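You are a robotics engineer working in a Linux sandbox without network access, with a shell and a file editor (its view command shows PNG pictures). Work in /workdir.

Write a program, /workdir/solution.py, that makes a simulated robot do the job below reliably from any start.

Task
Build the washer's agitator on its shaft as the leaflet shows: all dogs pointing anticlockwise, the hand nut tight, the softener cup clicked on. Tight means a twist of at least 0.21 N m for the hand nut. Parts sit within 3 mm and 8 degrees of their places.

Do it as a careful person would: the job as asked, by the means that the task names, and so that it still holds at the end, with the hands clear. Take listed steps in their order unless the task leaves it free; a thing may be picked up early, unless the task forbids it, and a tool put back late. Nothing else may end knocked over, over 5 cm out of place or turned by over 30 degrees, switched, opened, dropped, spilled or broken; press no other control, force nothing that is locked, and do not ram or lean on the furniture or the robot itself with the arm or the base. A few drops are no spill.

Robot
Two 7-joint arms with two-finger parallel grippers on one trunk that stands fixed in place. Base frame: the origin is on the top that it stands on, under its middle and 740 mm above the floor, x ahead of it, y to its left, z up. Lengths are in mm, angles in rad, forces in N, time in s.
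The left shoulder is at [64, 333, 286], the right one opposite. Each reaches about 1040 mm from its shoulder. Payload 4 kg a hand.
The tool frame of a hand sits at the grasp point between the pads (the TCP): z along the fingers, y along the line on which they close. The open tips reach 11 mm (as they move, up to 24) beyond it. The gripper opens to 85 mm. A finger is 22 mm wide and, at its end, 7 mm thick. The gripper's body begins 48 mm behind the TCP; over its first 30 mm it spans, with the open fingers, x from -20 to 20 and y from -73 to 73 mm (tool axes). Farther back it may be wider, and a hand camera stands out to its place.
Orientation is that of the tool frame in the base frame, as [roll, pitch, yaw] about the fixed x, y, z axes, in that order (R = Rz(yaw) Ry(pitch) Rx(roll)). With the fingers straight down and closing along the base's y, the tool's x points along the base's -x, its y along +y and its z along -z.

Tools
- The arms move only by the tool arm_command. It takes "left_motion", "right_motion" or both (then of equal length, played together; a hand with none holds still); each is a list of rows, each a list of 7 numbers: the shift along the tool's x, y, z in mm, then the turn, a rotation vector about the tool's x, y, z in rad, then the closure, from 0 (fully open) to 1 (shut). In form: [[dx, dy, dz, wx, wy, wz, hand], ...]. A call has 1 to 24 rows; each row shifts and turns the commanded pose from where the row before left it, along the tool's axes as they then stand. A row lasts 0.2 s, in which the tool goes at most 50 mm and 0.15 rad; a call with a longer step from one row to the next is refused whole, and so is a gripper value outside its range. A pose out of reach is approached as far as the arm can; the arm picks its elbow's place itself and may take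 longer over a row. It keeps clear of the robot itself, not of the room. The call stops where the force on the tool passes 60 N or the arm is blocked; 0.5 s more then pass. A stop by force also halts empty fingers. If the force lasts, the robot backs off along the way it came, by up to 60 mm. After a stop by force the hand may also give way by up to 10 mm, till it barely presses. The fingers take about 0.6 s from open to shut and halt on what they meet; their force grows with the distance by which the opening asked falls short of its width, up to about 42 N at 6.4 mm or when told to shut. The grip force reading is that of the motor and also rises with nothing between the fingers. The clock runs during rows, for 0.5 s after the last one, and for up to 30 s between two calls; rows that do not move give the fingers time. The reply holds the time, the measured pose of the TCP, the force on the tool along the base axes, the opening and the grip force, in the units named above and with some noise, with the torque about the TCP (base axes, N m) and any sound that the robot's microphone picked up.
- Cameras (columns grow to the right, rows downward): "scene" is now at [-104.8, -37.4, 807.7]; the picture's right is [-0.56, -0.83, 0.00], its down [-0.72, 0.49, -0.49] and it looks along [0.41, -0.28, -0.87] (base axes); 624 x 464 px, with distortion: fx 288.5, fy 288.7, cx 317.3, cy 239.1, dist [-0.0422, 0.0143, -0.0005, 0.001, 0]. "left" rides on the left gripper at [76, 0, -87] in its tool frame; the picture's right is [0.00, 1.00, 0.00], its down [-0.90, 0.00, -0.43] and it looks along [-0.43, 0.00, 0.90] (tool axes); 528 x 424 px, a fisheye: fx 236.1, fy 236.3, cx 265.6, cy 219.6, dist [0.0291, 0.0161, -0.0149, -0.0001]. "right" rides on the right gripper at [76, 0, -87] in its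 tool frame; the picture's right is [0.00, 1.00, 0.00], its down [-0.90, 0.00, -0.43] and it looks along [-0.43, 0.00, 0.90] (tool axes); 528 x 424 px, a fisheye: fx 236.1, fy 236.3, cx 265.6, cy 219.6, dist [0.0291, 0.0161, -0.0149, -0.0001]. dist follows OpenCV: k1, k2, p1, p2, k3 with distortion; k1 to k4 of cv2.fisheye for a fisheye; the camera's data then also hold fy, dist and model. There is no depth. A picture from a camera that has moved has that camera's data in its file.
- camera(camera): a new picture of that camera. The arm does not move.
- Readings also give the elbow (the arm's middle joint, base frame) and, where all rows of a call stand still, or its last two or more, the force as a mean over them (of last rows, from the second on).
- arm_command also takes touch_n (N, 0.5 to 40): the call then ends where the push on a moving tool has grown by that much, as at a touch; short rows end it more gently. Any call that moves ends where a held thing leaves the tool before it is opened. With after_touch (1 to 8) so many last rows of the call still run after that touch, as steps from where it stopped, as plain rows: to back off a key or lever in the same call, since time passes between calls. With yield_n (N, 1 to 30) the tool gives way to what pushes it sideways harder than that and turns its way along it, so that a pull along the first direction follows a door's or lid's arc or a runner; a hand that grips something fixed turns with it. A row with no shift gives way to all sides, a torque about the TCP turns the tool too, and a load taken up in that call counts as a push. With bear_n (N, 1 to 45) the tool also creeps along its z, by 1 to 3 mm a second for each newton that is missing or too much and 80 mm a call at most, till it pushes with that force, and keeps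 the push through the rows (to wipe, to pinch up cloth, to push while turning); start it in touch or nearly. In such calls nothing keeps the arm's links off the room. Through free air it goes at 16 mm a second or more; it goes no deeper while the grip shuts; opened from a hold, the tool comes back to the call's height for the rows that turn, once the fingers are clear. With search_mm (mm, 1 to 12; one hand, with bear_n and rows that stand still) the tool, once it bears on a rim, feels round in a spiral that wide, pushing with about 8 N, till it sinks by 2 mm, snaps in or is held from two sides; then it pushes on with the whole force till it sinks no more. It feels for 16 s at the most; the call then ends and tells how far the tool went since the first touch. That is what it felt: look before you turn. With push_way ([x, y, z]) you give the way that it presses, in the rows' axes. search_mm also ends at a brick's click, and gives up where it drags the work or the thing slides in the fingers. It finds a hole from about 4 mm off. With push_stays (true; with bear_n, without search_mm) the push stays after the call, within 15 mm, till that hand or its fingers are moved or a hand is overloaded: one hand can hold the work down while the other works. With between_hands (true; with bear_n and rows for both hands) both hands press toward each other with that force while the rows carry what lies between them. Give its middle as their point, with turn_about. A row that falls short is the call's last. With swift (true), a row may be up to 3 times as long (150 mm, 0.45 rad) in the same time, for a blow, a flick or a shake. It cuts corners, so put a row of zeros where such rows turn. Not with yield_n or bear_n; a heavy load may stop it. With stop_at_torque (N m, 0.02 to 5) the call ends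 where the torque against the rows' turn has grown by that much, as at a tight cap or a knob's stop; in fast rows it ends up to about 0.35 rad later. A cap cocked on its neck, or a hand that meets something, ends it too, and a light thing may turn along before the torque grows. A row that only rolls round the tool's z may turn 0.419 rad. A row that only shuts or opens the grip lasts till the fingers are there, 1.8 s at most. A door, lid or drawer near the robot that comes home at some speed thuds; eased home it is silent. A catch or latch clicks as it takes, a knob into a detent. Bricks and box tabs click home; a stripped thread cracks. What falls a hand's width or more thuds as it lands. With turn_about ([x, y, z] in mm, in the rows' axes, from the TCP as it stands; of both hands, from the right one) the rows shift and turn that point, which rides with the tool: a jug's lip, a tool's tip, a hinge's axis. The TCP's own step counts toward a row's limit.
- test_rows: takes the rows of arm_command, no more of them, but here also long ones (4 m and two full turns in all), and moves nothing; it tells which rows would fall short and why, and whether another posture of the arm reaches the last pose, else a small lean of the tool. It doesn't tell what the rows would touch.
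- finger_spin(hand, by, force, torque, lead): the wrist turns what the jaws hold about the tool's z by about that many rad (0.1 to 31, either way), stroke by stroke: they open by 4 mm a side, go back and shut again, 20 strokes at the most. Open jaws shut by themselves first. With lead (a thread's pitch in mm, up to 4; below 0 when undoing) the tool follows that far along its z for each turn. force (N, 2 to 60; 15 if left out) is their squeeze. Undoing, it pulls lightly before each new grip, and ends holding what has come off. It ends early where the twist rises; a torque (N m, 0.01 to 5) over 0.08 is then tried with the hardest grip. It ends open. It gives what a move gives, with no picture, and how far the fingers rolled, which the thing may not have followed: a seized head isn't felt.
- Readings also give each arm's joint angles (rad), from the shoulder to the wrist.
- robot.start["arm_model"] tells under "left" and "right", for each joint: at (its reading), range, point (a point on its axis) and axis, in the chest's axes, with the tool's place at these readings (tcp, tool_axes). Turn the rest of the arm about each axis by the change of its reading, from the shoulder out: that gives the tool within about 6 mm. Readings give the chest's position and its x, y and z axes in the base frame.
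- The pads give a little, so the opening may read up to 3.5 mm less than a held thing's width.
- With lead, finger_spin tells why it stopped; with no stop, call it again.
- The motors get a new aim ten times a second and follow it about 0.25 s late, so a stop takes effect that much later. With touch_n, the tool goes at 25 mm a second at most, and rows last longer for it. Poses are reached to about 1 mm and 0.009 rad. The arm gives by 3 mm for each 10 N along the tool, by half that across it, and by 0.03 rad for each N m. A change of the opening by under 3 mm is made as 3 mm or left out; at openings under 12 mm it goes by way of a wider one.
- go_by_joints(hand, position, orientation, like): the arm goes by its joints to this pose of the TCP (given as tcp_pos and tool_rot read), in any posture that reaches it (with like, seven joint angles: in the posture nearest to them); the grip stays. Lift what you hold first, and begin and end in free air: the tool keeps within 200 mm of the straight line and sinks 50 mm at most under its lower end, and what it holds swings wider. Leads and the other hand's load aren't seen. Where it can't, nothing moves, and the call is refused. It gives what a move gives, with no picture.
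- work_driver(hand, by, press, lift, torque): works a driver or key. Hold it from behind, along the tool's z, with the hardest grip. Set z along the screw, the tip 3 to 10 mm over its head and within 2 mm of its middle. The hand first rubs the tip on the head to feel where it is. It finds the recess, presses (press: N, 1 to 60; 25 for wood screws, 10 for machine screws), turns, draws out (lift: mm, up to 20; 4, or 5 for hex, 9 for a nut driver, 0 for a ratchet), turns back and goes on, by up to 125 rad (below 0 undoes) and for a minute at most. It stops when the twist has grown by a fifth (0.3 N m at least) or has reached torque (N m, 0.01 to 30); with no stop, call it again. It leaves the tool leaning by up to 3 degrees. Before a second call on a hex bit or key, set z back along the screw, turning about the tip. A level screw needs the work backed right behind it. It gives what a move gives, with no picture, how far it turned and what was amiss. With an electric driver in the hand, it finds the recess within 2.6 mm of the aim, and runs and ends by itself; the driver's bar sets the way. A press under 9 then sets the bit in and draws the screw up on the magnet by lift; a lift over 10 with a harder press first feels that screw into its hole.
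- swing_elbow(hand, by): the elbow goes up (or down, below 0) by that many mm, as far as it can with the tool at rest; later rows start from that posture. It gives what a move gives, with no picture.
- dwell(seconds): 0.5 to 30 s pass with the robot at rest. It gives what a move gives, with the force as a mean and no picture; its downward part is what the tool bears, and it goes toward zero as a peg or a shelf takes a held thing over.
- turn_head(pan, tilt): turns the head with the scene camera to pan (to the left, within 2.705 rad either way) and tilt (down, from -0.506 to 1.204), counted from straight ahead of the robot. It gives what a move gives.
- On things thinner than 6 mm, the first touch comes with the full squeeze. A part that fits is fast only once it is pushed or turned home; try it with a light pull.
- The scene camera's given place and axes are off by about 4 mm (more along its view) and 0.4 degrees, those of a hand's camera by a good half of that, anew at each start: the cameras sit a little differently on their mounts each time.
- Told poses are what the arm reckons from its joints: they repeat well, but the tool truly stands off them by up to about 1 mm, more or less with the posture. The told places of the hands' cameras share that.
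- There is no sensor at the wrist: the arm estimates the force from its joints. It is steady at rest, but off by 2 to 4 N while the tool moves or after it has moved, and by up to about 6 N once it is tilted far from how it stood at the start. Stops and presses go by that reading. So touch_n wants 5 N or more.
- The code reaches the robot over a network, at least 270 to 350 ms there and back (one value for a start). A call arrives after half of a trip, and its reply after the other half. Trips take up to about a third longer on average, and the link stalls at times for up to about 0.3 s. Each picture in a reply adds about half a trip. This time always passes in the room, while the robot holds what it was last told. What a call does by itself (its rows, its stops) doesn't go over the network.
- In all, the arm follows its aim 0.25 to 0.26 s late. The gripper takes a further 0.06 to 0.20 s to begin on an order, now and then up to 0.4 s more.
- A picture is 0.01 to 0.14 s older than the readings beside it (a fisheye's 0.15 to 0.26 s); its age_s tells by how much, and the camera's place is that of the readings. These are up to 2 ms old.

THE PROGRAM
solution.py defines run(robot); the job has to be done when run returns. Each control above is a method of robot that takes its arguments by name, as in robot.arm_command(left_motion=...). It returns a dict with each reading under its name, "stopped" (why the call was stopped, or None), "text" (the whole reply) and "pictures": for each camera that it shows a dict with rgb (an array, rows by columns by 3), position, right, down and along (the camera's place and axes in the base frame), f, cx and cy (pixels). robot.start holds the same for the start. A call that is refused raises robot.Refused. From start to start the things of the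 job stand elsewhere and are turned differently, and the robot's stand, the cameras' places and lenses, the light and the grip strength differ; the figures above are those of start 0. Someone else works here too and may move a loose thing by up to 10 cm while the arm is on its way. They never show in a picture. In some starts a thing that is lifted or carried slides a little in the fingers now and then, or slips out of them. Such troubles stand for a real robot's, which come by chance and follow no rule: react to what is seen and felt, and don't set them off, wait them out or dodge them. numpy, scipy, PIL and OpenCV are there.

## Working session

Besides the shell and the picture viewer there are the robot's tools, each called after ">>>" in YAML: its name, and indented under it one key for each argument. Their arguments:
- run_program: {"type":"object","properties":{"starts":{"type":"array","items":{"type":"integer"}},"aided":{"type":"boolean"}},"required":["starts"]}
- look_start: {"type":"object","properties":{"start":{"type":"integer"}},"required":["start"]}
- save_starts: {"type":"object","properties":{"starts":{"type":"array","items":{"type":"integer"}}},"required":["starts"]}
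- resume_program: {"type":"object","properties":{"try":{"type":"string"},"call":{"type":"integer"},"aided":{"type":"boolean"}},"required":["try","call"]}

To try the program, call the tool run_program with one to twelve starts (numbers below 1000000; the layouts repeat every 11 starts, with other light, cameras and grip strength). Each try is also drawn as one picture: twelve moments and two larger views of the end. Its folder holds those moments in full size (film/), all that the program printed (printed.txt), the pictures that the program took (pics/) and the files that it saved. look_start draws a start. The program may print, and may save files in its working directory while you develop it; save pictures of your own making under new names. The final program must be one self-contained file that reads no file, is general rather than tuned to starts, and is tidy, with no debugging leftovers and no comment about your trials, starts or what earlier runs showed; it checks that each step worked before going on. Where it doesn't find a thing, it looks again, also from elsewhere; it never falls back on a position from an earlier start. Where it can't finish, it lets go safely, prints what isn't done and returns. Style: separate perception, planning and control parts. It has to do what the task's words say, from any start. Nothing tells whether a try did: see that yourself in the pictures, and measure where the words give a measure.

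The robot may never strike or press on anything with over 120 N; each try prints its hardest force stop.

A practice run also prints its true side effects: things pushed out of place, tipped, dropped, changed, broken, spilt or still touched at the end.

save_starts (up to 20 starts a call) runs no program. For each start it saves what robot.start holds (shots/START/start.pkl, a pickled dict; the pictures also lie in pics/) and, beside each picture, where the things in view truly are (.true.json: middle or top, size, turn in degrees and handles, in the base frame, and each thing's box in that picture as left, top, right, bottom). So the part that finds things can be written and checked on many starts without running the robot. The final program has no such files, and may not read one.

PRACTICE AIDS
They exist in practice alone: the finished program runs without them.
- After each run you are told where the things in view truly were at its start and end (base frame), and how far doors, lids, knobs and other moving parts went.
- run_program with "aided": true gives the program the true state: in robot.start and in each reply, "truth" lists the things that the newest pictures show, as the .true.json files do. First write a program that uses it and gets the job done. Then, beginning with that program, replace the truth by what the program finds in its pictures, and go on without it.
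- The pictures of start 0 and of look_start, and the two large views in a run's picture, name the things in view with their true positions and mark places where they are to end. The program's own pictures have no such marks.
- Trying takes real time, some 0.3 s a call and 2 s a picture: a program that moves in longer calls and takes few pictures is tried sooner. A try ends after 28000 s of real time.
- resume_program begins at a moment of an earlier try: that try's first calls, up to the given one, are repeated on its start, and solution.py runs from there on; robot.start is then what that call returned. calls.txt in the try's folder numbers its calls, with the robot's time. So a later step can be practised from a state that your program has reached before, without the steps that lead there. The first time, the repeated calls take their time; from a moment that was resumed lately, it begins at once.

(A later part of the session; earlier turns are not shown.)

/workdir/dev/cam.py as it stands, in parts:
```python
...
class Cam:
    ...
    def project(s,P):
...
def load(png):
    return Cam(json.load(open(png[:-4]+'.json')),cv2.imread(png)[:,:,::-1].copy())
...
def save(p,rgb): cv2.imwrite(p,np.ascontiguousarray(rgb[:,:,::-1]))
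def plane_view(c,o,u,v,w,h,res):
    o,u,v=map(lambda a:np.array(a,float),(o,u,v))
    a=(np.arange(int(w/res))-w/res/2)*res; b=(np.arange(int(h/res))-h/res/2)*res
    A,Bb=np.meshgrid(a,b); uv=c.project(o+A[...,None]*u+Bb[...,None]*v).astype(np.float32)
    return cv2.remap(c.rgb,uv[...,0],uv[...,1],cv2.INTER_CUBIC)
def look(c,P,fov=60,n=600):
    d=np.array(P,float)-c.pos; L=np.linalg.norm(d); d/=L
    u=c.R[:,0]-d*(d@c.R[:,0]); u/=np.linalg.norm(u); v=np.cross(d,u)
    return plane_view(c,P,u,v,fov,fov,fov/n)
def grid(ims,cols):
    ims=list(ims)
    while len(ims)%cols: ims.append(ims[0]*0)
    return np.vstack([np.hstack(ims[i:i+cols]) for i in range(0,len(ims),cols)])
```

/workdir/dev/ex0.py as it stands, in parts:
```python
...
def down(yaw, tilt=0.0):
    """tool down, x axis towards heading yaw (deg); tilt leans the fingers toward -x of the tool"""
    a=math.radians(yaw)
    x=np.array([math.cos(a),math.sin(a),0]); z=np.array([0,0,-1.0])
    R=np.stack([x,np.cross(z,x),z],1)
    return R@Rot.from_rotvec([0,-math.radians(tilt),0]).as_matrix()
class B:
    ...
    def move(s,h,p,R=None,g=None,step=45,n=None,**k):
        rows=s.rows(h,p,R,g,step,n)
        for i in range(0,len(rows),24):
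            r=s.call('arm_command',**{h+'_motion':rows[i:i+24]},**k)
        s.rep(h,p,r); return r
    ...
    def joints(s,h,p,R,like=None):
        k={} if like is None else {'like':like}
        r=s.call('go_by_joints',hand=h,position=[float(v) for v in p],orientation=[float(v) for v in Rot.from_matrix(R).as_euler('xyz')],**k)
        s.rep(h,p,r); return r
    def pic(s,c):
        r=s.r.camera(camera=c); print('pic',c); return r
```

>>> run_program:
  starts: [0]

```text
start 0: the program ran to its end; ended at 60 s after 33 calls; force stops 1, the hardest at 60 N; side effects: none; picture: runs/007_start0/film.png
truly, at the start (base frame, mm): vaned base middle [171.0, -612.0, 83.0], turned 70.0 degrees; thrust ring middle [323.0, -409.0, 4.0], turned 33.0 degrees; spiral auger middle [165.0, -35.0, 47.0], turned 94.0 degrees; drive cam middle [321.0, -45.0, 12.0], turned 97.0 degrees; agitator dog middle [68.0, 118.0, 9.0], turned 15.0 degrees; agitator dog middle [386.0, -222.0, 9.0], turned -106.0 degrees; agitator dog middle [311.0, 223.0, 9.0], turned 51.0 degrees; agitator dog middle [416.0, -110.0, 9.0], turned -92.0 degrees; dog retainer middle [378.0, -551.0, 8.0], turned -159.0 degrees; hand nut middle [401.0, -276.0, 9.0], turned -53.0 degrees; softener cup middle [417.0, 99.0, 48.0], turned 148.0 degrees
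truly, at the end (base frame, mm): vaned base middle [171.0, -612.0, 83.0], turned 70.0 degrees; thrust ring middle [323.0, -409.0, 4.0], turned 33.0 degrees; spiral auger middle [165.0, -35.0, 47.0], turned 94.0 degrees; drive cam middle [321.0, -45.0, 12.0], turned 97.0 degrees; agitator dog middle [68.0, 118.0, 9.0], turned 15.0 degrees; agitator dog middle [386.0, -222.0, 9.0], turned -106.0 degrees; agitator dog middle [311.0, 223.0, 9.0], turned 51.0 degrees; agitator dog middle [416.0, -110.0, 9.0], turned -92.0 degrees; dog retainer middle [378.0, -551.0, 8.0], turned -159.0 degrees; hand nut middle [401.0, -276.0, 9.0], turned -53.0 degrees; softener cup middle [416.0, 100.0, 48.0], turned 148.0 degrees; leaflet middle [-100.0, -586.0, 133.0], turned 87.0 degrees
68.0] [-3.133, 1.028, 0.794] F [0.0, -0.3, -0.4] w 85.3 q [0.393, 0.929, 0.159, 2.073, -1.058, 1.21, -0.08] stopped in row 5 (left hand): the force on the tool passed its limit at 60 N (the readings are from after the stop); the commanded pose is now the measured one [] t 25.6
pic left
left to [235  35 200] at [235.9, 35.4, 200.7] [-3.138, 0.784, 0.791] F [0.8, -0.6, -1.8] w 85.3 q [0.588, 0.417, 0.248, 2.089, -0.853, 1.229, -0.585] None [] t 27.6
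left to [400   0 150] at [399.2, -1.7, 148.9] [-3.14, 0.789, -0.004] F [-0.2, -0.9, 0.4] w 85.3 q [0.595, 1.047, 0.154, 0.953, -0.476, 1.871, -0.433] None [] t 29.7
left to [375 -45  25] at [375.8, -44.9, 26.0] [3.13, 0.875, -0.01] F [-2.7, -1.4, -1.1] w 85.3 q [0.628, 1.3, 0.101, 0.859, -0.534, 1.768, -0.445] None [] t 31.9
pic left
left to [350 -45  45] at [349.7, -45.2, 45.2] [3.14, 0.867, -0.002] F [-0.6, -2.2, -0.8] w 85.3 q [0.667, 1.211, 0.122, 1.004, -0.55, 1.712, -0.429] None [] t 33.5
pic left
left to [400   0 300] at [400.8, -0.8, 299.6] [-3.138, 0.002, 0.0] F [0.0, -0.5, -0.7] w 85.3 q [0.976, 0.414, 0.319, 1.37, -0.127, 1.381, -0.656] None [] t 36.4
right to [ 100 -580  330] at [100.1, -580.3, 329.9] [3.142, 0.527, 0.0] F [0.7, -1.1, 0.6] w 85.3 q [-0.955, 0.056, -0.045, 1.868, 0.41, 1.564, 0.833] None [] t 46.5
right to [   0 -560  200] at [0.2, -559.7, 199.9] [-3.14, 0.604, 0.002] F [0.3, 0.4, 0.3] w 85.3 q [-1.047, 0.15, 0.068, 2.327, 0.616, 1.052, 0.7] None [] t 48.2
right to [ -25 -550  105] at [-25.5, -549.8, 104.5] [3.138, 0.703, -0.003] F [2.0, -0.2, 1.8] w 85.3 q [-0.976, 0.515, 0.155, 2.501, 0.929, 0.707, 0.23] None [] t 49.6
pic right
right to [ -35 -550  122] at [-34.8, -550.3, 122.1] [-3.14, 0.693, 0.002] F [0.8, 0.7, 2.0] w 85.3 q [-1.018, 0.433, 0.155, 2.498, 0.902, 0.747, 0.333] None [] t 51.2
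pic right
right to [ -25 -635  105] at [-25.3, -635.2, 104.9] [-3.142, 0.7, -0.002] F [0.4, 0.9, 2.1] w 85.3 q [-1.115, 0.569, 0.136, 2.253, 0.873, 0.799, 0.464] None [] t 53.1
pic right
right to [ -35 -635  122] at [-35.2, -635.2, 122.4] [3.138, 0.698, -0.002] F [1.9, -0.5, 1.1] w 85.3 q [-1.14, 0.513, 0.141, 2.257, 0.866, 0.824, 0.524] None [] t 54.6
pic right
right to [   0 -640  300] at [1.2, -640.3, 299.8] [3.141, 0.005, 0.007] F [0.8, -1.1, -0.4] w 85.3 q [-2.101, 0.052, -0.361, 1.836, 0.024, 1.257, 1.74] None [] t 57.2
right to [ 200 -600  400] at [198.9, -602.2, 400.6] [-3.138, 0.0, -0.007] F [0.7, -1.3, -0.1] w 85.3 q [-1.726, -0.003, -0.613, 1.562, -0.005, 1.587, 1.108] None [] t 60.1
```

```bash
cd /workdir/dev; python3 -c "
from cam import *
import glob
fs=sorted(glob.glob('../runs/007_start0/pics/*_left.png'))[1:]; print(fs)
ims=[]
u=np.array([-1,1,0])/2**.5
for f in fs[:4]:
    ims.append(plane_view(load(f),(205,-248,185),u,(0,0,-1),80,160,0.2))
a=np.hstack(ims)
for z in range(110,261,10):
    y=int((185-z)/.2+400); cv2.line(a,(0,y),(20,y),(255,0,0)); cv2.putText(a,str(z),(22,y+4),0,.4,(255,0,0))
save('../tmp/a.png',a)
ims=[look(load(fs[4]),(165,-35,47),150,600),look(load(fs[5]),(321,-45,12),100,600),look(load(fs[6]),(321,-45,12),100,600)]
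fs=sorted(glob.glob('../runs/007_start0/pics/*_right.png'))[1:]
ims+=[plane_view(load(f),P,(0.05,1,0),(0.5,0,-0.866),70,70,70/600)[:600,:600] for f,P in zip(fs[1:],[(-64,-537,115),(-70,-637,120),(-70,-637,120)])]
ims=[cv2.resize(i,(600,600)) for i in ims]
save('../tmp/b.png',grid(ims,3))
"
```

```text
['../runs/007_start0/pics/005_left.png', '../runs/007_start0/pics/007_left.png', '../runs/007_start0/pics/010_left.png', '../runs/007_start0/pics/012_left.png', '../runs/007_start0/pics/017_left.png', '../runs/007_start0/pics/022_left.png', '../runs/007_start0/pics/024_left.png']
```

View /workdir/tmp/a.png

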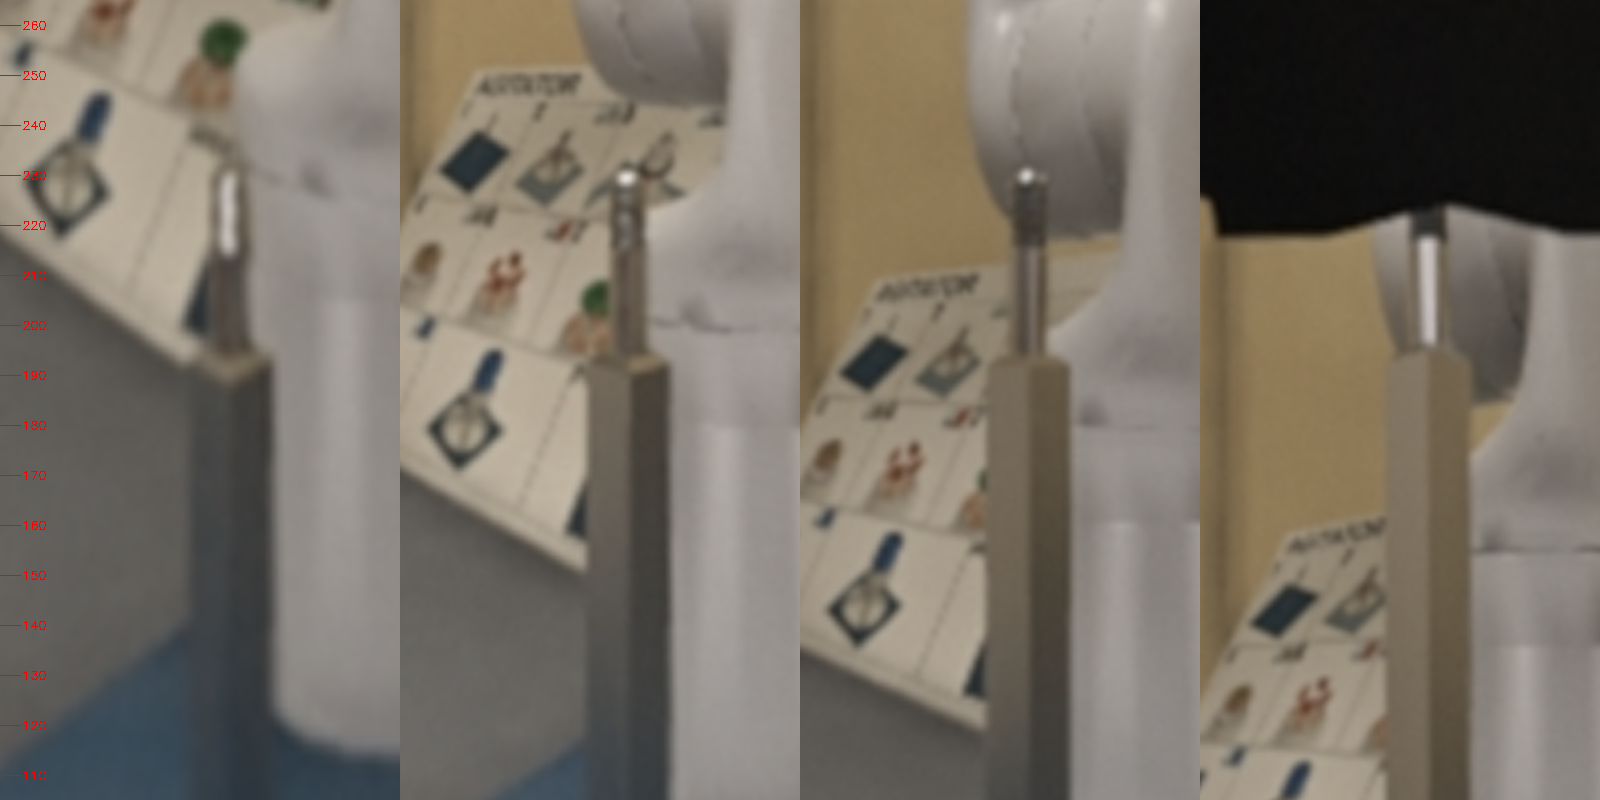

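View /workdir/tmp/b.png

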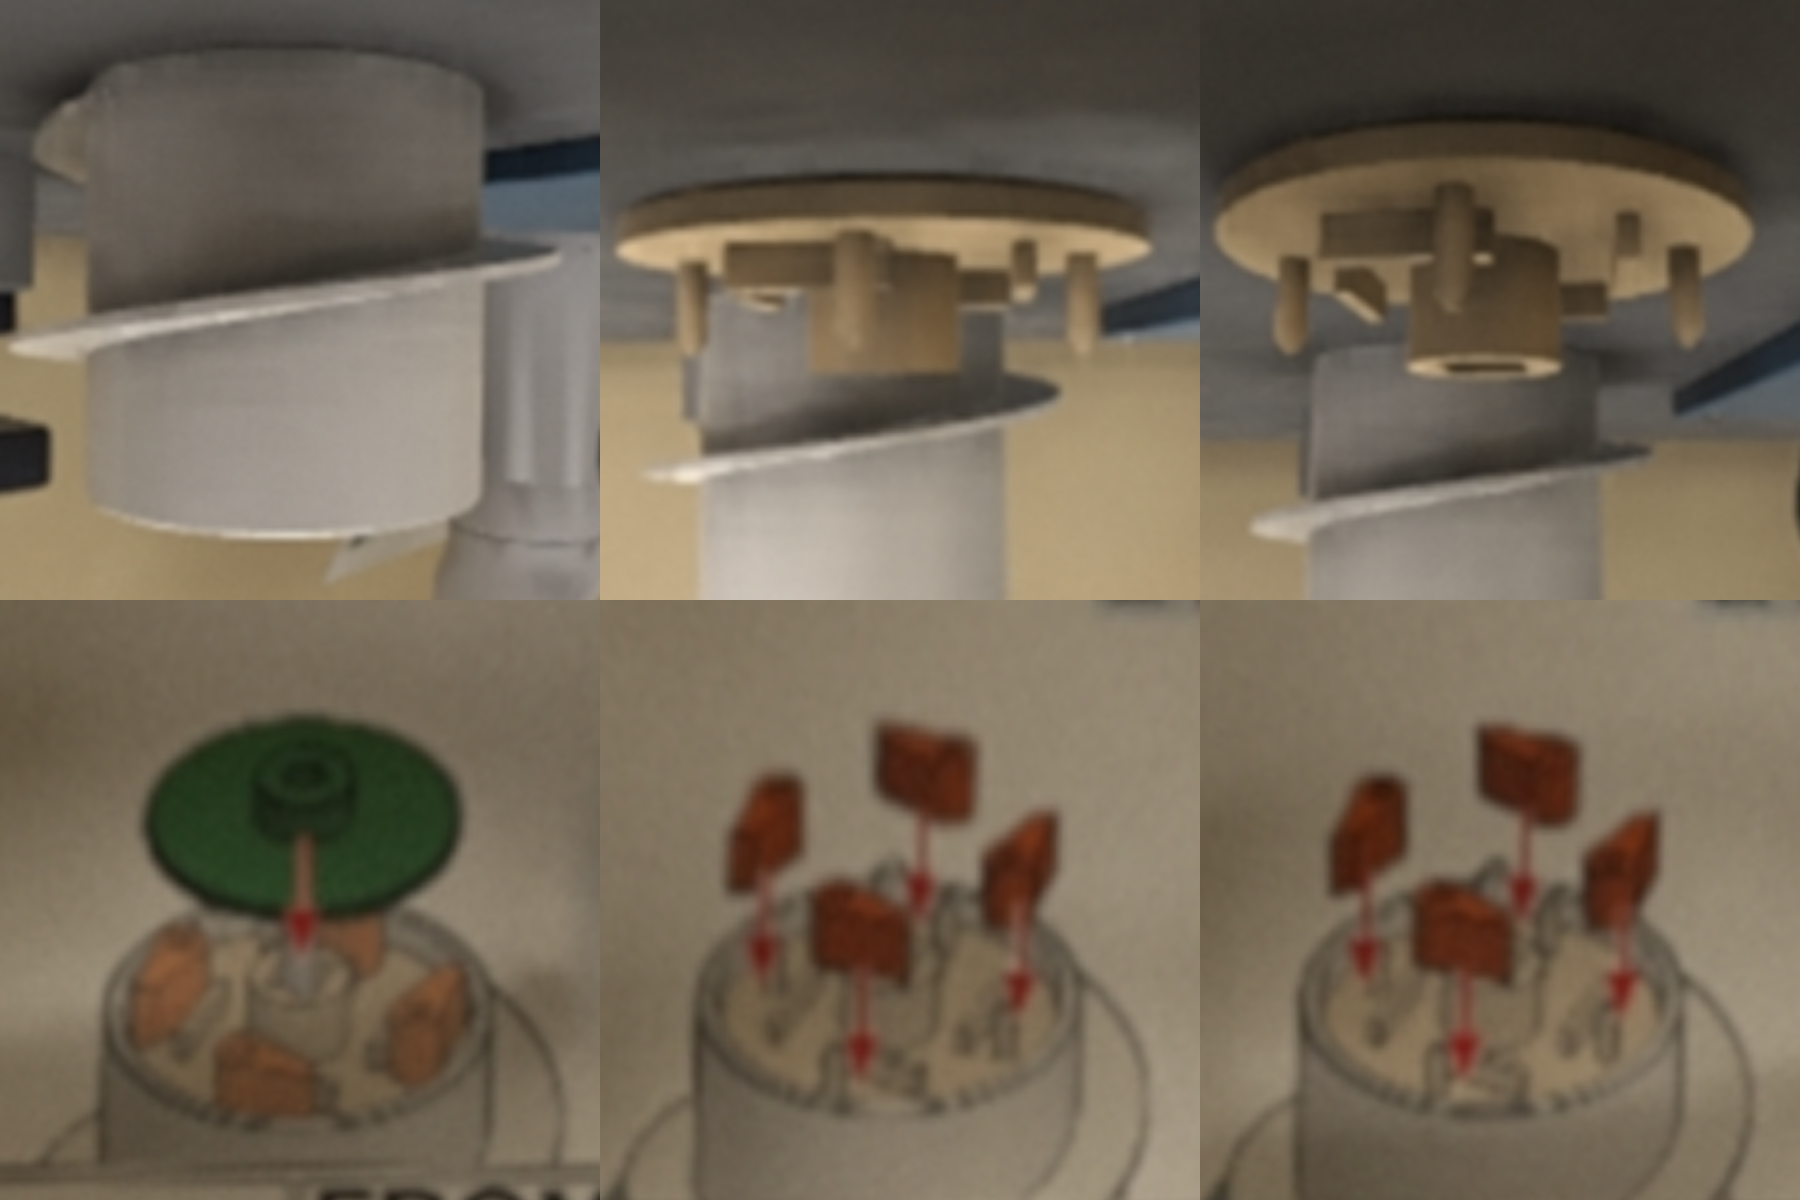

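```bash
cd /workdir; cat dev/ex0.py > solution.py; cat >> solution.py <<'EOF'
def run(robot):
    b=B(robot)
    for h,P,rad,like in (('right',(378,-551),-35,[-0.6,0.3,0,1.5,0,1.3,0]),('left',(321,-45),-55,[0.96,0.3,0,1.5,0,1.3,0])):
        b.joints(h,[P[0],P[1],350],down(rad),like)
        for z,off,ys in ((60,0,(0,-135,-45,45,135)),(60,70,(135,45,-45,-135)),(180,0,(-135,-45,45,135)),(180,70,(135,45,-45,-135))):
            if h=='right' and off and z<100: ys=(135,-135)
            for i,y in enumerate(ys):
                a=math.radians(rad+y)
                if i and abs(y-ys[i-1])>170:
                    b.move(h,[P[0],P[1],z],down(rad))
                b.move(h,[P[0]-off*math.cos(a),P[1]-off*math.sin(a),z+(50 if h=='left' and z<100 else 0)],down(rad+y)); b.pic(h)
        b.move(h,[P[0],P[1],350],down(rad))
EOF
```

```text
(no output)
```

>>> run_program:
  starts: [0]

```text
start 0: the program ran to its end; ended at 140 s after 69 calls; force stops 0; side effects: none; picture: runs/008_start0/film.png
truly, at the start (base frame, mm): vaned base middle [171.0, -612.0, 83.0], turned 70.0 degrees; thrust ring middle [323.0, -409.0, 4.0], turned 33.0 degrees; spiral auger middle [165.0, -35.0, 47.0], turned 94.0 degrees; drive cam middle [321.0, -45.0, 12.0], turned 97.0 degrees; agitator dog middle [68.0, 118.0, 9.0], turned 15.0 degrees; agitator dog middle [386.0, -222.0, 9.0], turned -106.0 degrees; agitator dog middle [311.0, 223.0, 9.0], turned 51.0 degrees; agitator dog middle [416.0, -110.0, 9.0], turned -92.0 degrees; dog retainer middle [378.0, -551.0, 8.0], turned -159.0 degrees; hand nut middle [401.0, -276.0, 9.0], turned -53.0 degrees; softener cup middle [417.0, 99.0, 48.0], turned 148.0 degrees
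truly, at the end (base frame, mm): vaned base middle [171.0, -612.0, 83.0], turned 70.0 degrees; thrust ring middle [323.0, -409.0, 4.0], turned 33.0 degrees; spiral auger middle [165.0, -35.0, 47.0], turned 94.0 degrees; drive cam middle [321.0, -45.0, 12.0], turned 97.0 degrees; agitator dog middle [68.0, 118.0, 9.0], turned 15.0 degrees; agitator dog middle [386.0, -222.0, 9.0], turned -106.0 degrees; agitator dog middle [311.0, 223.0, 9.0], turned 51.0 degrees; agitator dog middle [416.0, -110.0, 9.0], turned -92.0 degrees; dog retainer middle [378.0, -551.0, 8.0], turned -159.0 degrees; hand nut middle [401.0, -276.0, 9.0], turned -53.0 degrees; softener cup middle [417.0, 99.0, 48.0], turned 148.0 degrees
 left
left to [321. -45. 110.] at [320.2, -44.9, 109.9] [3.138, 0.002, 1.4] F [2.0, -0.4, 0.2] w 85.3 q [1.382, 0.639, 0.641, 1.78, -0.478, 0.88, -1.925] None [] t 94.8
pic left
left to [ 308.8 -113.9  110. ] at [309.1, -113.7, 109.5] [3.138, -0.003, 1.396] F [0.3, -0.6, -0.6] w 85.3 q [1.436, 0.735, 0.628, 1.585, -0.489, 0.983, -2.053] None [] t 96.5
pic left
left to [252.1 -32.8 110. ] at [252.0, -32.6, 111.1] [3.142, 0.002, -0.182] F [0.5, -0.3, -1.1] w 85.3 q [1.22, 0.499, 0.194, 1.922, -0.14, 0.735, -0.763] None [] t 100.3
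pic left
left to [333.2  23.9 110. ] at [332.9, 24.0, 109.1] [-3.138, -0.002, -1.747] F [-0.5, -0.7, 0.7] w 85.3 q [0.677, 0.517, -0.227, 1.915, 0.169, 0.724, 0.744] None [] t 104.0
pic left
left to [389.9 -57.2 110. ] at [391.3, -57.0, 110.5] [3.142, -0.001, 2.974] F [-1.2, -0.8, -0.5] w 85.3 q [0.496, 0.771, -0.623, 1.548, 0.508, 0.99, 2.04] None [] t 107.8
pic left
left to [321. -45. 180.] at [320.2, -44.5, 179.5] [-3.141, 0.0, 2.967] F [-0.4, -1.7, -0.4] w 85.3 q [0.508, 0.581, -0.705, 1.655, 0.419, 1.063, 1.977] None [] t 109.9
pic left
left to [321. -45. 180.] at [321.0, -45.4, 179.8] [3.138, 0.003, -1.746] F [0.2, 1.9, -0.3] w 85.3 q [0.775, 0.499, -0.278, 1.655, 0.155, 1.014, 0.644] None [] t 113.7
pic left
left to [321. -45. 180.] at [321.4, -45.4, 179.5] [3.136, 0.0, -0.176] F [-0.1, -0.7, -1.1] w 85.3 q [1.023, 0.473, 0.096, 1.674, -0.056, 0.993, -0.731] None [] t 117.5
pic left
left to [321. -45. 180.] at [321.3, -45.2, 179.8] [3.138, 0.0, 1.4] F [-0.4, 0.0, -1.6] w 85.3 q [1.304, 0.503, 0.506, 1.682, -0.274, 1.026, -2.107] None [] t 121.3
pic left
left to [ 308.8 -113.9  180. ] at [308.3, -114.2, 179.5] [-3.138, -0.003, 1.393] F [0.3, 0.9, -0.5] w 85.3 q [1.349, 0.613, 0.482, 1.485, -0.3, 1.122, -2.204] None [] t 123.3
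pic left
left to [252.1 -32.8 180. ] at [252.7, -32.6, 179.9] [-3.138, -0.002, -0.173] F [0.3, -0.3, 0.7] w 85.3 q [1.147, 0.382, 0.087, 1.824, -0.037, 0.937, -0.873] None [] t 127.0
pic left
left to [333.2  23.9 180. ] at [333.0, 24.0, 179.7] [3.141, -0.002, -1.747] F [-0.4, 1.2, -1.1] w 85.3 q [0.663, 0.396, -0.237, 1.82, 0.112, 0.937, 0.798] None [] t 130.9
pic left
left to [389.9 -57.2 180. ] at [390.5, -57.2, 179.9] [3.14, -0.005, 2.97] F [0.5, 0.8, 0.4] w 85.3 q [0.515, 0.667, -0.595, 1.456, 0.387, 1.143, 2.14] None [] t 134.7
pic left
left to [321 -45 350] at [319.6, -44.1, 350.1] [3.14, -0.009, -0.958] F [0.0, 0.1, -0.5] w 85.3 q [0.866, 0.344, -0.141, 1.304, 0.045, 1.489, -0.044] None [] t 139.7
```

```bash
cd /workdir/dev; cat > fit0.py <<'EOF'
# development-only shape measuring
from cam import *
from scipy.optimize import least_squares
import copy, math
def corrected(c,e):
    d=copy.copy(c); d.pos=c.pos+c.R@e[:3]; d.R=c.R@Rot.from_rotvec(np.array(e[3:])/100).as_matrix(); return d
UP=np.array([0,0,1.])
def circle(r,z,kind,n=60,c=(0,0),pol=None):
    a=np.arange(n)*2*np.pi/n; rad=np.stack([np.cos(a),np.sin(a),0*a],1)
    return dict(p=rad*r+[c[0],c[1],z],t=np.cross(UP,rad),w=rad,kind=kind,pol=pol)
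def line(a,b,z,kind,n=10,pol=None,m=0.15):
    a=np.array([*a,z],float);b=np.array([*b,z],float); s=np.linspace(m,1-m,n)[:,None]; t=(b-a)/np.linalg.norm(b-a)
    return dict(p=a+s*(b-a),t=np.tile(t,(n,1)),w=np.tile(np.cross(t,UP),(n,1)),kind=kind,pol=pol)
def square(h,z,kind,n=8,pol=None):
    c=[(h,-h),(h,h),(-h,h),(-h,-h)]
    return [line(c[i],c[(i+1)%4],z,kind,n,pol) for i in range(4)]
def place(edges,x,y,z,yaw):
    R=Rot.from_euler('z',yaw,degrees=True).as_matrix()
    P=np.vstack([e['p'] for e in edges])@R.T+[x,y,z]; T=np.vstack([e['t'] for e in edges])@R.T; W=np.vstack([e['w'] for e in edges])@R.T
    K=np.concatenate([[e['kind']]*len(e['p']) for e in edges]); pol=np.vstack([np.tile(e['pol'] if e['pol'] is not None else (0,0,0),(len(e['p']),1)) for e in edges]).astype(float)
    return P,T,W,K,pol
def search(c,P,T,W,K,pol,rng):
    v=c.pos-P; wall=(W*v).sum(1)>0
    vis=np.where(K=='all',True,np.where(K=='far',~wall,wall))
    uv=c.project(P); t=c.project(P+T*.2)-uv; t/=np.linalg.norm(t,axis=1,keepdims=True); n=np.stack([t[:,1],-t[:,0]],1)
    o=c.project(P+W*.2)-uv; n*=np.sign((n*o).sum(1))[:,None]
    h,w=c.rgb.shape[:2]; vis&=(uv[:,0]>6)&(uv[:,0]<w-6)&(uv[:,1]>6)&(uv[:,1]<h-6)
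    s=np.arange(-rng-1,rng+1.01,.25); img=c.rgb.astype(np.float32); prof=0
    for k in (-1,0,1):
        g=(uv[:,None]+s[None,:,None]*n[:,None]+k*t[:,None]).astype(np.float32)
        prof=prof+cv2.remap(img,g[...,0],g[...,1],cv2.INTER_CUBIC)/3
    d=(prof[:,:-8]+prof[:,1:-7]+prof[:,2:-6]-prof[:,8:]-prof[:,7:-1]-prof[:,6:-2])/3; s=s[4:-4]
    r=np.where(np.abs(pol).sum(1)[:,None]>0,np.einsum('nsk,nk->ns',d,pol),np.linalg.norm(d,axis=2))
    i=np.argmax(r*np.exp(-.5*(s/rng)**2),1)
    for _ in range(6):
        j=np.arange(len(i)); i=np.clip(i,1,len(s)-2); i=i+(r[j,i+1]>r[j,i])*1-((r[j,i-1]>r[j,i])&(r[j,i+1]<=r[j,i]))*1
    ok=vis&(i>0)&(i<len(s)-1); i=np.clip(i,1,len(s)-2)
    a,b,cc=r[j,i-1],r[j,i],r[j,i+1]; off=s[i]+.25*np.clip(.5*(a-cc)/np.minimum(a-2*b+cc,-1e-6),-1,1)
    ok&=b>3
    return ok,uv+off[:,None]*n,n,b
def fit(cams,model,x0,free,rngs=(8,5,3,2,2),show=None,fov=100,verbose=True):
    """model(x)->list of (edges,x,y,z,yaw) ; x has e0..e5 = hand-eye"""
    x=dict(x0)
    def geo(x):
        parts=[place(*m) for m in model(x)]; return [np.concatenate([p[i] for p in parts]) for i in range(5)]
    def E(x): return np.array([x.get(f'e{i}',0) for i in range(6)])
    for rng in rngs:
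        G=geo(x); obs=[search(corrected(c,E(x)),*G,rng) for c in cams]
        def res(v,split=False):
            y=dict(x); y.update(zip(free,v)); P=geo(y)[0]
            out=[((corrected(c,E(y)).project(P[ok])-q[ok])*n[ok]).sum(1) for c,(ok,q,n,b) in zip(cams,obs)]
            return out if split else np.concatenate(out)
        if not free: break
        s=least_squares(res,[x[k] for k in free],loss='cauchy',f_scale=max(.3,rng/6)); x.update(zip(free,s.x))
    if verbose and free: print({k:round(float(x[k]),2) for k in free}); print(' med res',[round(float(np.median(np.abs(r))),2) if len(r) else None for r in res(s.x,True)])
    if show:
        ims=[]; G=geo(x); ctr=G[0].mean(0)
        for c,(ok,q,n,b) in zip(cams,obs):
            d=corrected(c,E(x)); uv=d.project(G[0]); c0=d.project(ctr); half=max(20,np.abs(uv[ok]-c0).max()*1.15 if ok.any() else 50); k=225/half
            M=np.array([[k,0,225-k*c0[0]],[0,k,225-k*c0[1]]]); im=cv2.warpAffine(c.rgb,M,(450,450),flags=cv2.INTER_CUBIC)
            for p_,q_,o in zip(uv,q,ok):
                if o:
                    cv2.circle(im,tuple(((p_-c0)*k*16+3600).astype(int)),20,(255,0,0),-1,16,4); cv2.circle(im,tuple(((q_-c0)*k*16+3600).astype(int)),14,(0,255,255),-1,16,4)
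            ims.append(im)
        save(show,grid(ims,min(4,len(ims))))
    return x
def pics(run,h):
    import glob
    return [load(f) for f in sorted(glob.glob(f'/workdir/runs/{run}*/pics/*_{h}.png'))[1:]]
LUM=(.58,.58,.58); DARK=(-.58,-.58,-.58)
EOF
cat > m1.py <<'EOF'
from fit0 import *
e={f'e{i}':0 for i in range(6)}
G=(-.5,1,-.5)
def ret(x): return [([circle(x['R'],x['h'],'far',pol=G),circle(x['R'],0,'near',pol=G),circle(x['rh'],x['H'],'far',24,pol=DARK),circle(x['rh'],x['H'],'near',24,pol=DARK)],x['x'],x['y'],0,0)]
c=pics('008','right')
x=fit(c,ret,dict(x=378,y=-551,R=38,h=3,rh=4.5,H=16,**e),['x','y',*e])
x=fit(c,ret,x,['x','y','R','h','rh','H',*e],(2,2),show='../tmp/a.png')
TAN=(.7,0,-.7)
def cam(x): return [([circle(x['R'],x['h'],'far',pol=TAN),circle(x['R'],0,'near',pol=TAN),circle(x['rb'],x['H'],'all',30),*square(x['s'],x['H'],'all',pol=DARK)],x['x'],x['y'],0,x['yaw'])]
c=pics('008','left')
x=fit(c,cam,dict(x=321,y=-45,yaw=97,R=41,h=5,rb=12,s=6.5,H=24.5,**e),['x','y',*e])
x=fit(c,cam,x,['x','y','yaw','R','h','rb','s','H',*e],(2,2),show='../tmp/b.png')
EOF
python3 m1.py
```

```text
{'x': 379.58, 'y': -551.95, 'e0': 0.98, 'e1': -0.03, 'e2': 0.99, 'e3': 0.36, 'e4': 0.2, 'e5': 0.38}
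 med res [0.33, 0.19, 0.28, 0.41, 0.76, 0.75, 0.22, 0.37, 0.22, 0.21, 0.28, 0.33, 0.35, 0.23, 0.4]
{'x': 379.57, 'y': -551.95, 'R': 37.87, 'h': 0.63, 'rh': 4.24, 'H': 12.96, 'e0': 1.02, 'e1': -1.17, 'e2': 3.7, 'e3': 0.34, 'e4': 0.2, 'e5': 0.39}
 med res [0.22, 0.2, 0.19, 0.27, 0.91, 0.7, 0.24, 0.4, 0.15, 0.13, 0.18, 0.41, 0.34, 0.14, 0.31]
{'x': 320.81, 'y': -44.77, 'e0': 1.18, 'e1': 1.27, 'e2': 8.74, 'e3': -0.11, 'e4': 0.73, 'e5': -0.33}
 med res [0.49, 0.29, 0.3, 0.37, 0.36, 0.47, 0.47, 0.42, 0.41, 0.32, 0.2, 0.27, 0.38, 0.34, 0.4, 0.37, 0.37]
{'x': 320.79, 'y': -44.76, 'yaw': 96.68, 'R': 41.66, 'h': 1.98, 'rb': 12.08, 's': 6.16, 'H': 20.51, 'e0': 1.15, 'e1': 0.16, 'e2': 9.73, 'e3': -0.2, 'e4': 0.73, 'e5': -0.28}
 med res [0.17, 0.2, 0.12, 0.1, 0.1, 0.25, 0.09, 0.08, 0.25, 0.12, 0.18, 0.08, 0.17, 0.17, 0.23, 0.11, 0.12]
```

View /workdir/tmp/b.png

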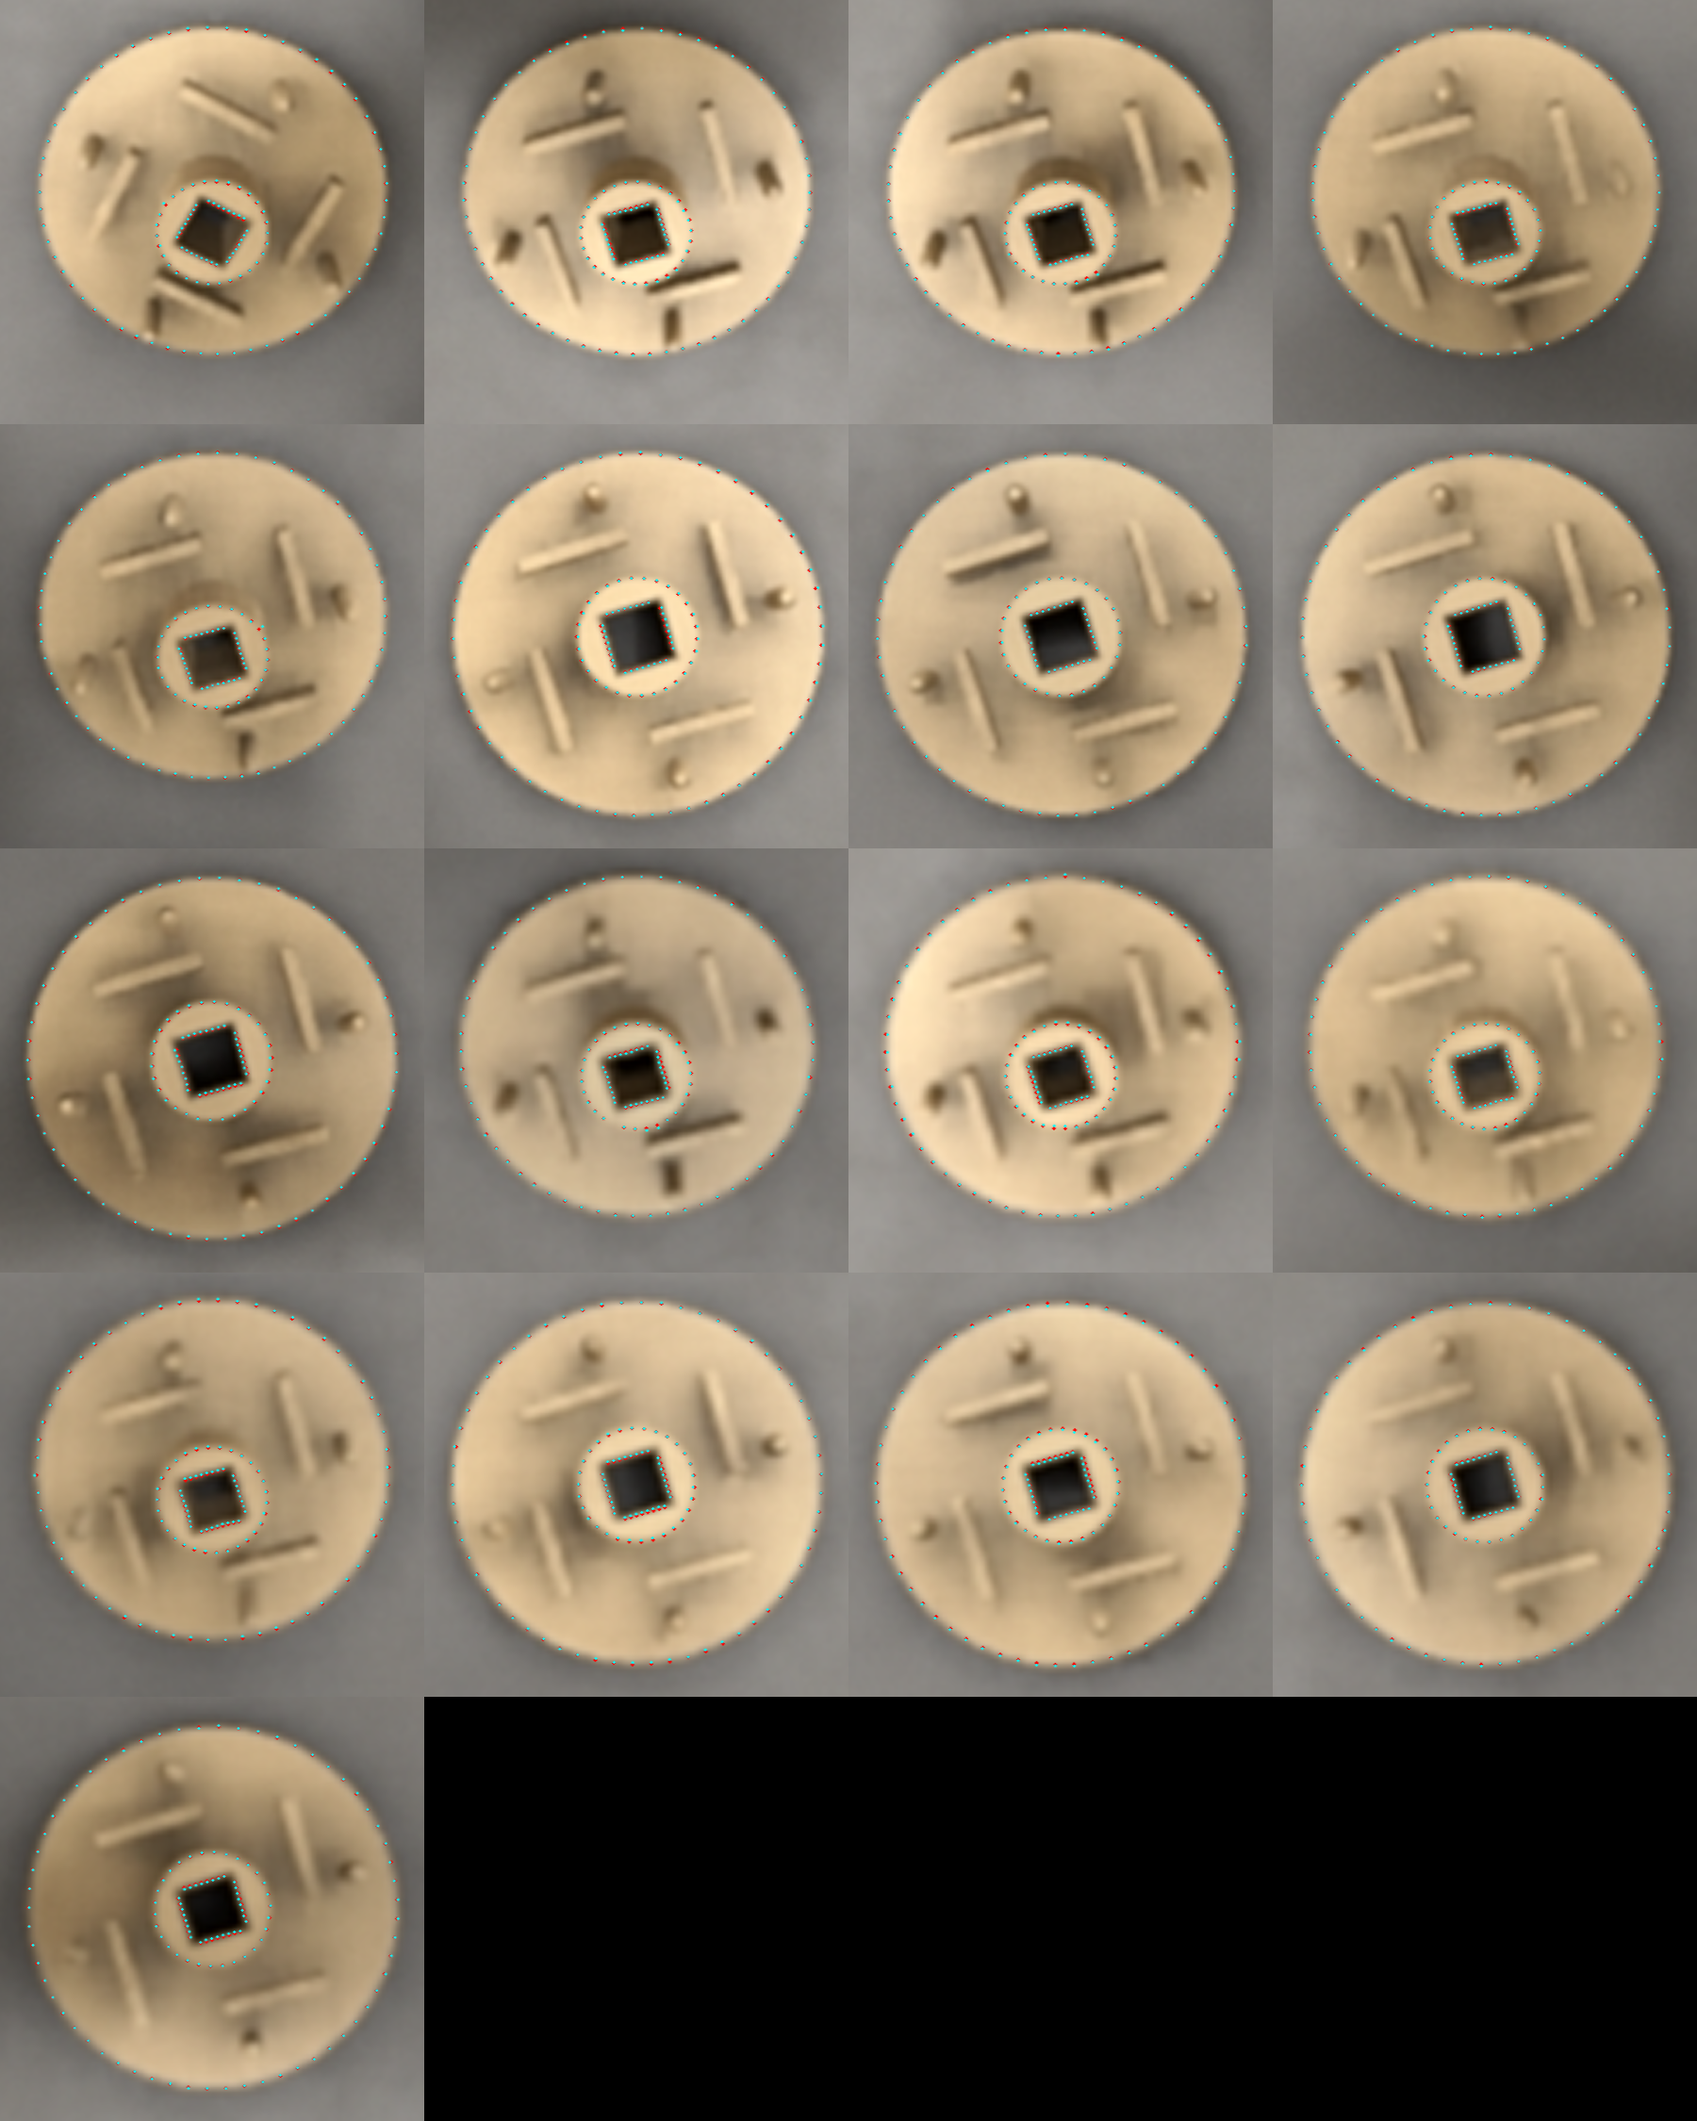

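```bash
cd /workdir/dev; python3 - <<'EOF'
s=open('fit0.py').read()
s=s.replace("d.R=c.R@Rot.from_rotvec(np.array(e[3:])/100).as_matrix(); return d","d.R=c.R@Rot.from_rotvec(np.array(e[3:6])/100).as_matrix(); d.f=c.f*(1+e[6]/100); d.fy=c.fy*(1+e[6]/100); d.cx=c.cx+e[7]; d.cy=c.cy+e[8]; return d").replace("for i in range(6)])\n    for rng","for i in range(9)])\n    for rng")
open('fit0.py','w').write(s)
EOF
cat > m1.py <<'EOF'
from fit0 import *
e={f'e{i}':0 for i in range(6)}
G=(-.5,1,-.5)
def ret(x): return [([circle(x['R'],x['h'],'far',pol=G),circle(x['R'],x['h2'],'near',pol=G),circle(x['rh'],x['H'],'all',24,pol=DARK)],x['x'],x['y'],0,0)]
c=pics('008','right')
x=fit(c,ret,dict(x=378,y=-551,R=38,h=3,h2=2,rh=4.5,H=16,e6=0,**e),['x','y',*e])
x=fit(c,ret,x,['x','y','R','h','h2','rh',*e],(2,2))
x=fit(c,ret,x,['x','y','R','h','h2','rh',*e,'e6'],(2,2))
TAN=(.7,0,-.7)
def cam(x): return [([circle(x['R'],x['h'],'far',pol=TAN),circle(x['R'],x['h2'],'near',pol=TAN),circle(x['rb'],x['H'],'all',30),*square(x['s'],x['H'],'all',pol=DARK)],x['x'],x['y'],0,x['yaw'])]
c=pics('008','left')
x=fit(c,cam,dict(x=321,y=-45,yaw=97,R=41,h=5,h2=4,rb=12,s=6.5,H=24.5,e6=0,**e),['x','y',*e])
x=fit(c,cam,x,['x','y','yaw','R','h','h2','rb','s',*e],(2,2))
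x=fit(c,cam,x,['x','y','yaw','R','h','h2','rb','s',*e,'e6'],(2,2))
c=c+pics('004','left')[6:9]+pics('007','left')[6:7]
x=fit(c,cam,x,['x','y','yaw','R','h','h2','rb','s',*e,'e6'],(3,2,2))
x=fit(c,cam,x,['x','y','yaw','R','h','h2','rb','s','H',*e,'e6'],(3,2,2))
x.update(e7=0,e8=0)
x=fit(c,cam,x,['x','y','yaw','R','h','h2','rb','s','H',*e,'e6','e7','e8'],(3,2,2))
EOF
python3 m1.py
```

```text
{'x': 379.56, 'y': -551.95, 'e0': 1.03, 'e1': -0.06, 'e2': 1.01, 'e3': 0.33, 'e4': 0.18, 'e5': 0.38}
 med res [0.31, 0.17, 0.24, 0.32, 0.87, 0.77, 0.2, 0.4, 0.2, 0.19, 0.21, 0.34, 0.37, 0.22, 0.37]
{'x': 379.58, 'y': -551.95, 'R': 37.88, 'h': 3.68, 'h2': 3.14, 'rh': 4.24, 'e0': 0.99, 'e1': 0.14, 'e2': 0.9, 'e3': 0.34, 'e4': 0.2, 'e5': 0.4}
 med res [0.23, 0.17, 0.17, 0.31, 0.9, 0.67, 0.24, 0.4, 0.16, 0.12, 0.18, 0.39, 0.32, 0.13, 0.3]
{'x': 379.58, 'y': -551.96, 'R': 37.93, 'h': 3.77, 'h2': 3.27, 'rh': 4.24, 'e0': 0.98, 'e1': -0.23, 'e2': 2.13, 'e3': 0.11, 'e4': 0.22, 'e5': 0.36, 'e6': -0.81}
 med res [0.21, 0.16, 0.17, 0.28, 0.92, 0.62, 0.27, 0.34, 0.16, 0.13, 0.19, 0.34, 0.25, 0.19, 0.3]
{'x': 320.78, 'y': -44.78, 'e0': 1.11, 'e1': 1.66, 'e2': 8.8, 'e3': 0.05, 'e4': 0.76, 'e5': -0.33}
 med res [0.56, 0.36, 0.37, 0.45, 0.44, 0.55, 0.48, 0.55, 0.45, 0.38, 0.28, 0.31, 0.37, 0.35, 0.42, 0.37, 0.39]
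{'x': 320.79, 'y': -44.77, 'yaw': 96.67, 'R': 41.67, 'h': 5.94, 'h2': 4.23, 'rb': 12.08, 's': 6.16, 'e0': 1.11, 'e1': 1.89, 'e2': 6.11, 'e3': -0.2, 'e4': 0.75, 'e5': -0.28}
 med res [0.17, 0.19, 0.13, 0.11, 0.09, 0.23, 0.09, 0.08, 0.25, 0.11, 0.18, 0.08, 0.17, 0.17, 0.23, 0.11, 0.11]
{'x': 320.79, 'y': -44.77, 'yaw': 96.7, 'R': 41.67, 'h': 6.0, 'h2': 4.18, 'rb': 12.08, 's': 6.16, 'e0': 1.11, 'e1': 1.71, 'e2': 6.72, 'e3': -0.3, 'e4': 0.75, 'e5': -0.28, 'e6': -0.33}
 med res [0.18, 0.19, 0.13, 0.11, 0.1, 0.23, 0.1, 0.09, 0.23, 0.13, 0.16, 0.1, 0.16, 0.18, 0.21, 0.1, 0.13]
{'x': 320.79, 'y': -44.79, 'yaw': 96.73, 'R': 41.63, 'h': 6.17, 'h2': 3.83, 'rb': 12.09, 's': 6.22, 'e0': 1.5, 'e1': 1.58, 'e2': 6.02, 'e3': -0.36, 'e4': 0.56, 'e5': -0.27, 'e6': -0.04}
 med res [0.19, 0.15, 0.12, 0.1, 0.11, 0.31, 0.13, 0.08, 0.19, 0.13, 0.15, 0.12, 0.18, 0.16, 0.27, 0.13, 0.12, 0.33, 0.92, 0.19, 0.33]
{'x': 320.8, 'y': -44.79, 'yaw': 96.7, 'R': 41.68, 'h': 6.72, 'h2': 5.26, 'rb': 12.1, 's': 6.22, 'H': 25.18, 'e0': 1.49, 'e1': 1.96, 'e2': 5.29, 'e3': -0.32, 'e4': 0.57, 'e5': -0.26, 'e6': 0.0}
 med res [0.17, 0.15, 0.13, 0.1, 0.09, 0.32, 0.13, 0.1, 0.2, 0.15, 0.16, 0.12, 0.18, 0.16, 0.26, 0.14, 0.11, 0.35, 0.94, 0.16, 0.34]
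{'x': 320.79, 'y': -44.8, 'yaw': 96.66, 'R': 41.76, 'h': 6.72, 'h2': 6.42, 'rb': 12.1, 's': 6.22, 'H': 25.28, 'e0': 1.51, 'e1': 1.99, 'e2': 5.28, 'e3': 1.4, 'e4': 1.76, 'e5': -0.07, 'e6': 0.0, 'e7': 2.89, 'e8': -4.12}
 med res [0.16, 0.15, 0.14, 0.1, 0.08, 0.31, 0.14, 0.1, 0.2, 0.13, 0.15, 0.13, 0.18, 0.18, 0.25, 0.12, 0.11, 0.36, 0.95, 0.18, 0.25]
```

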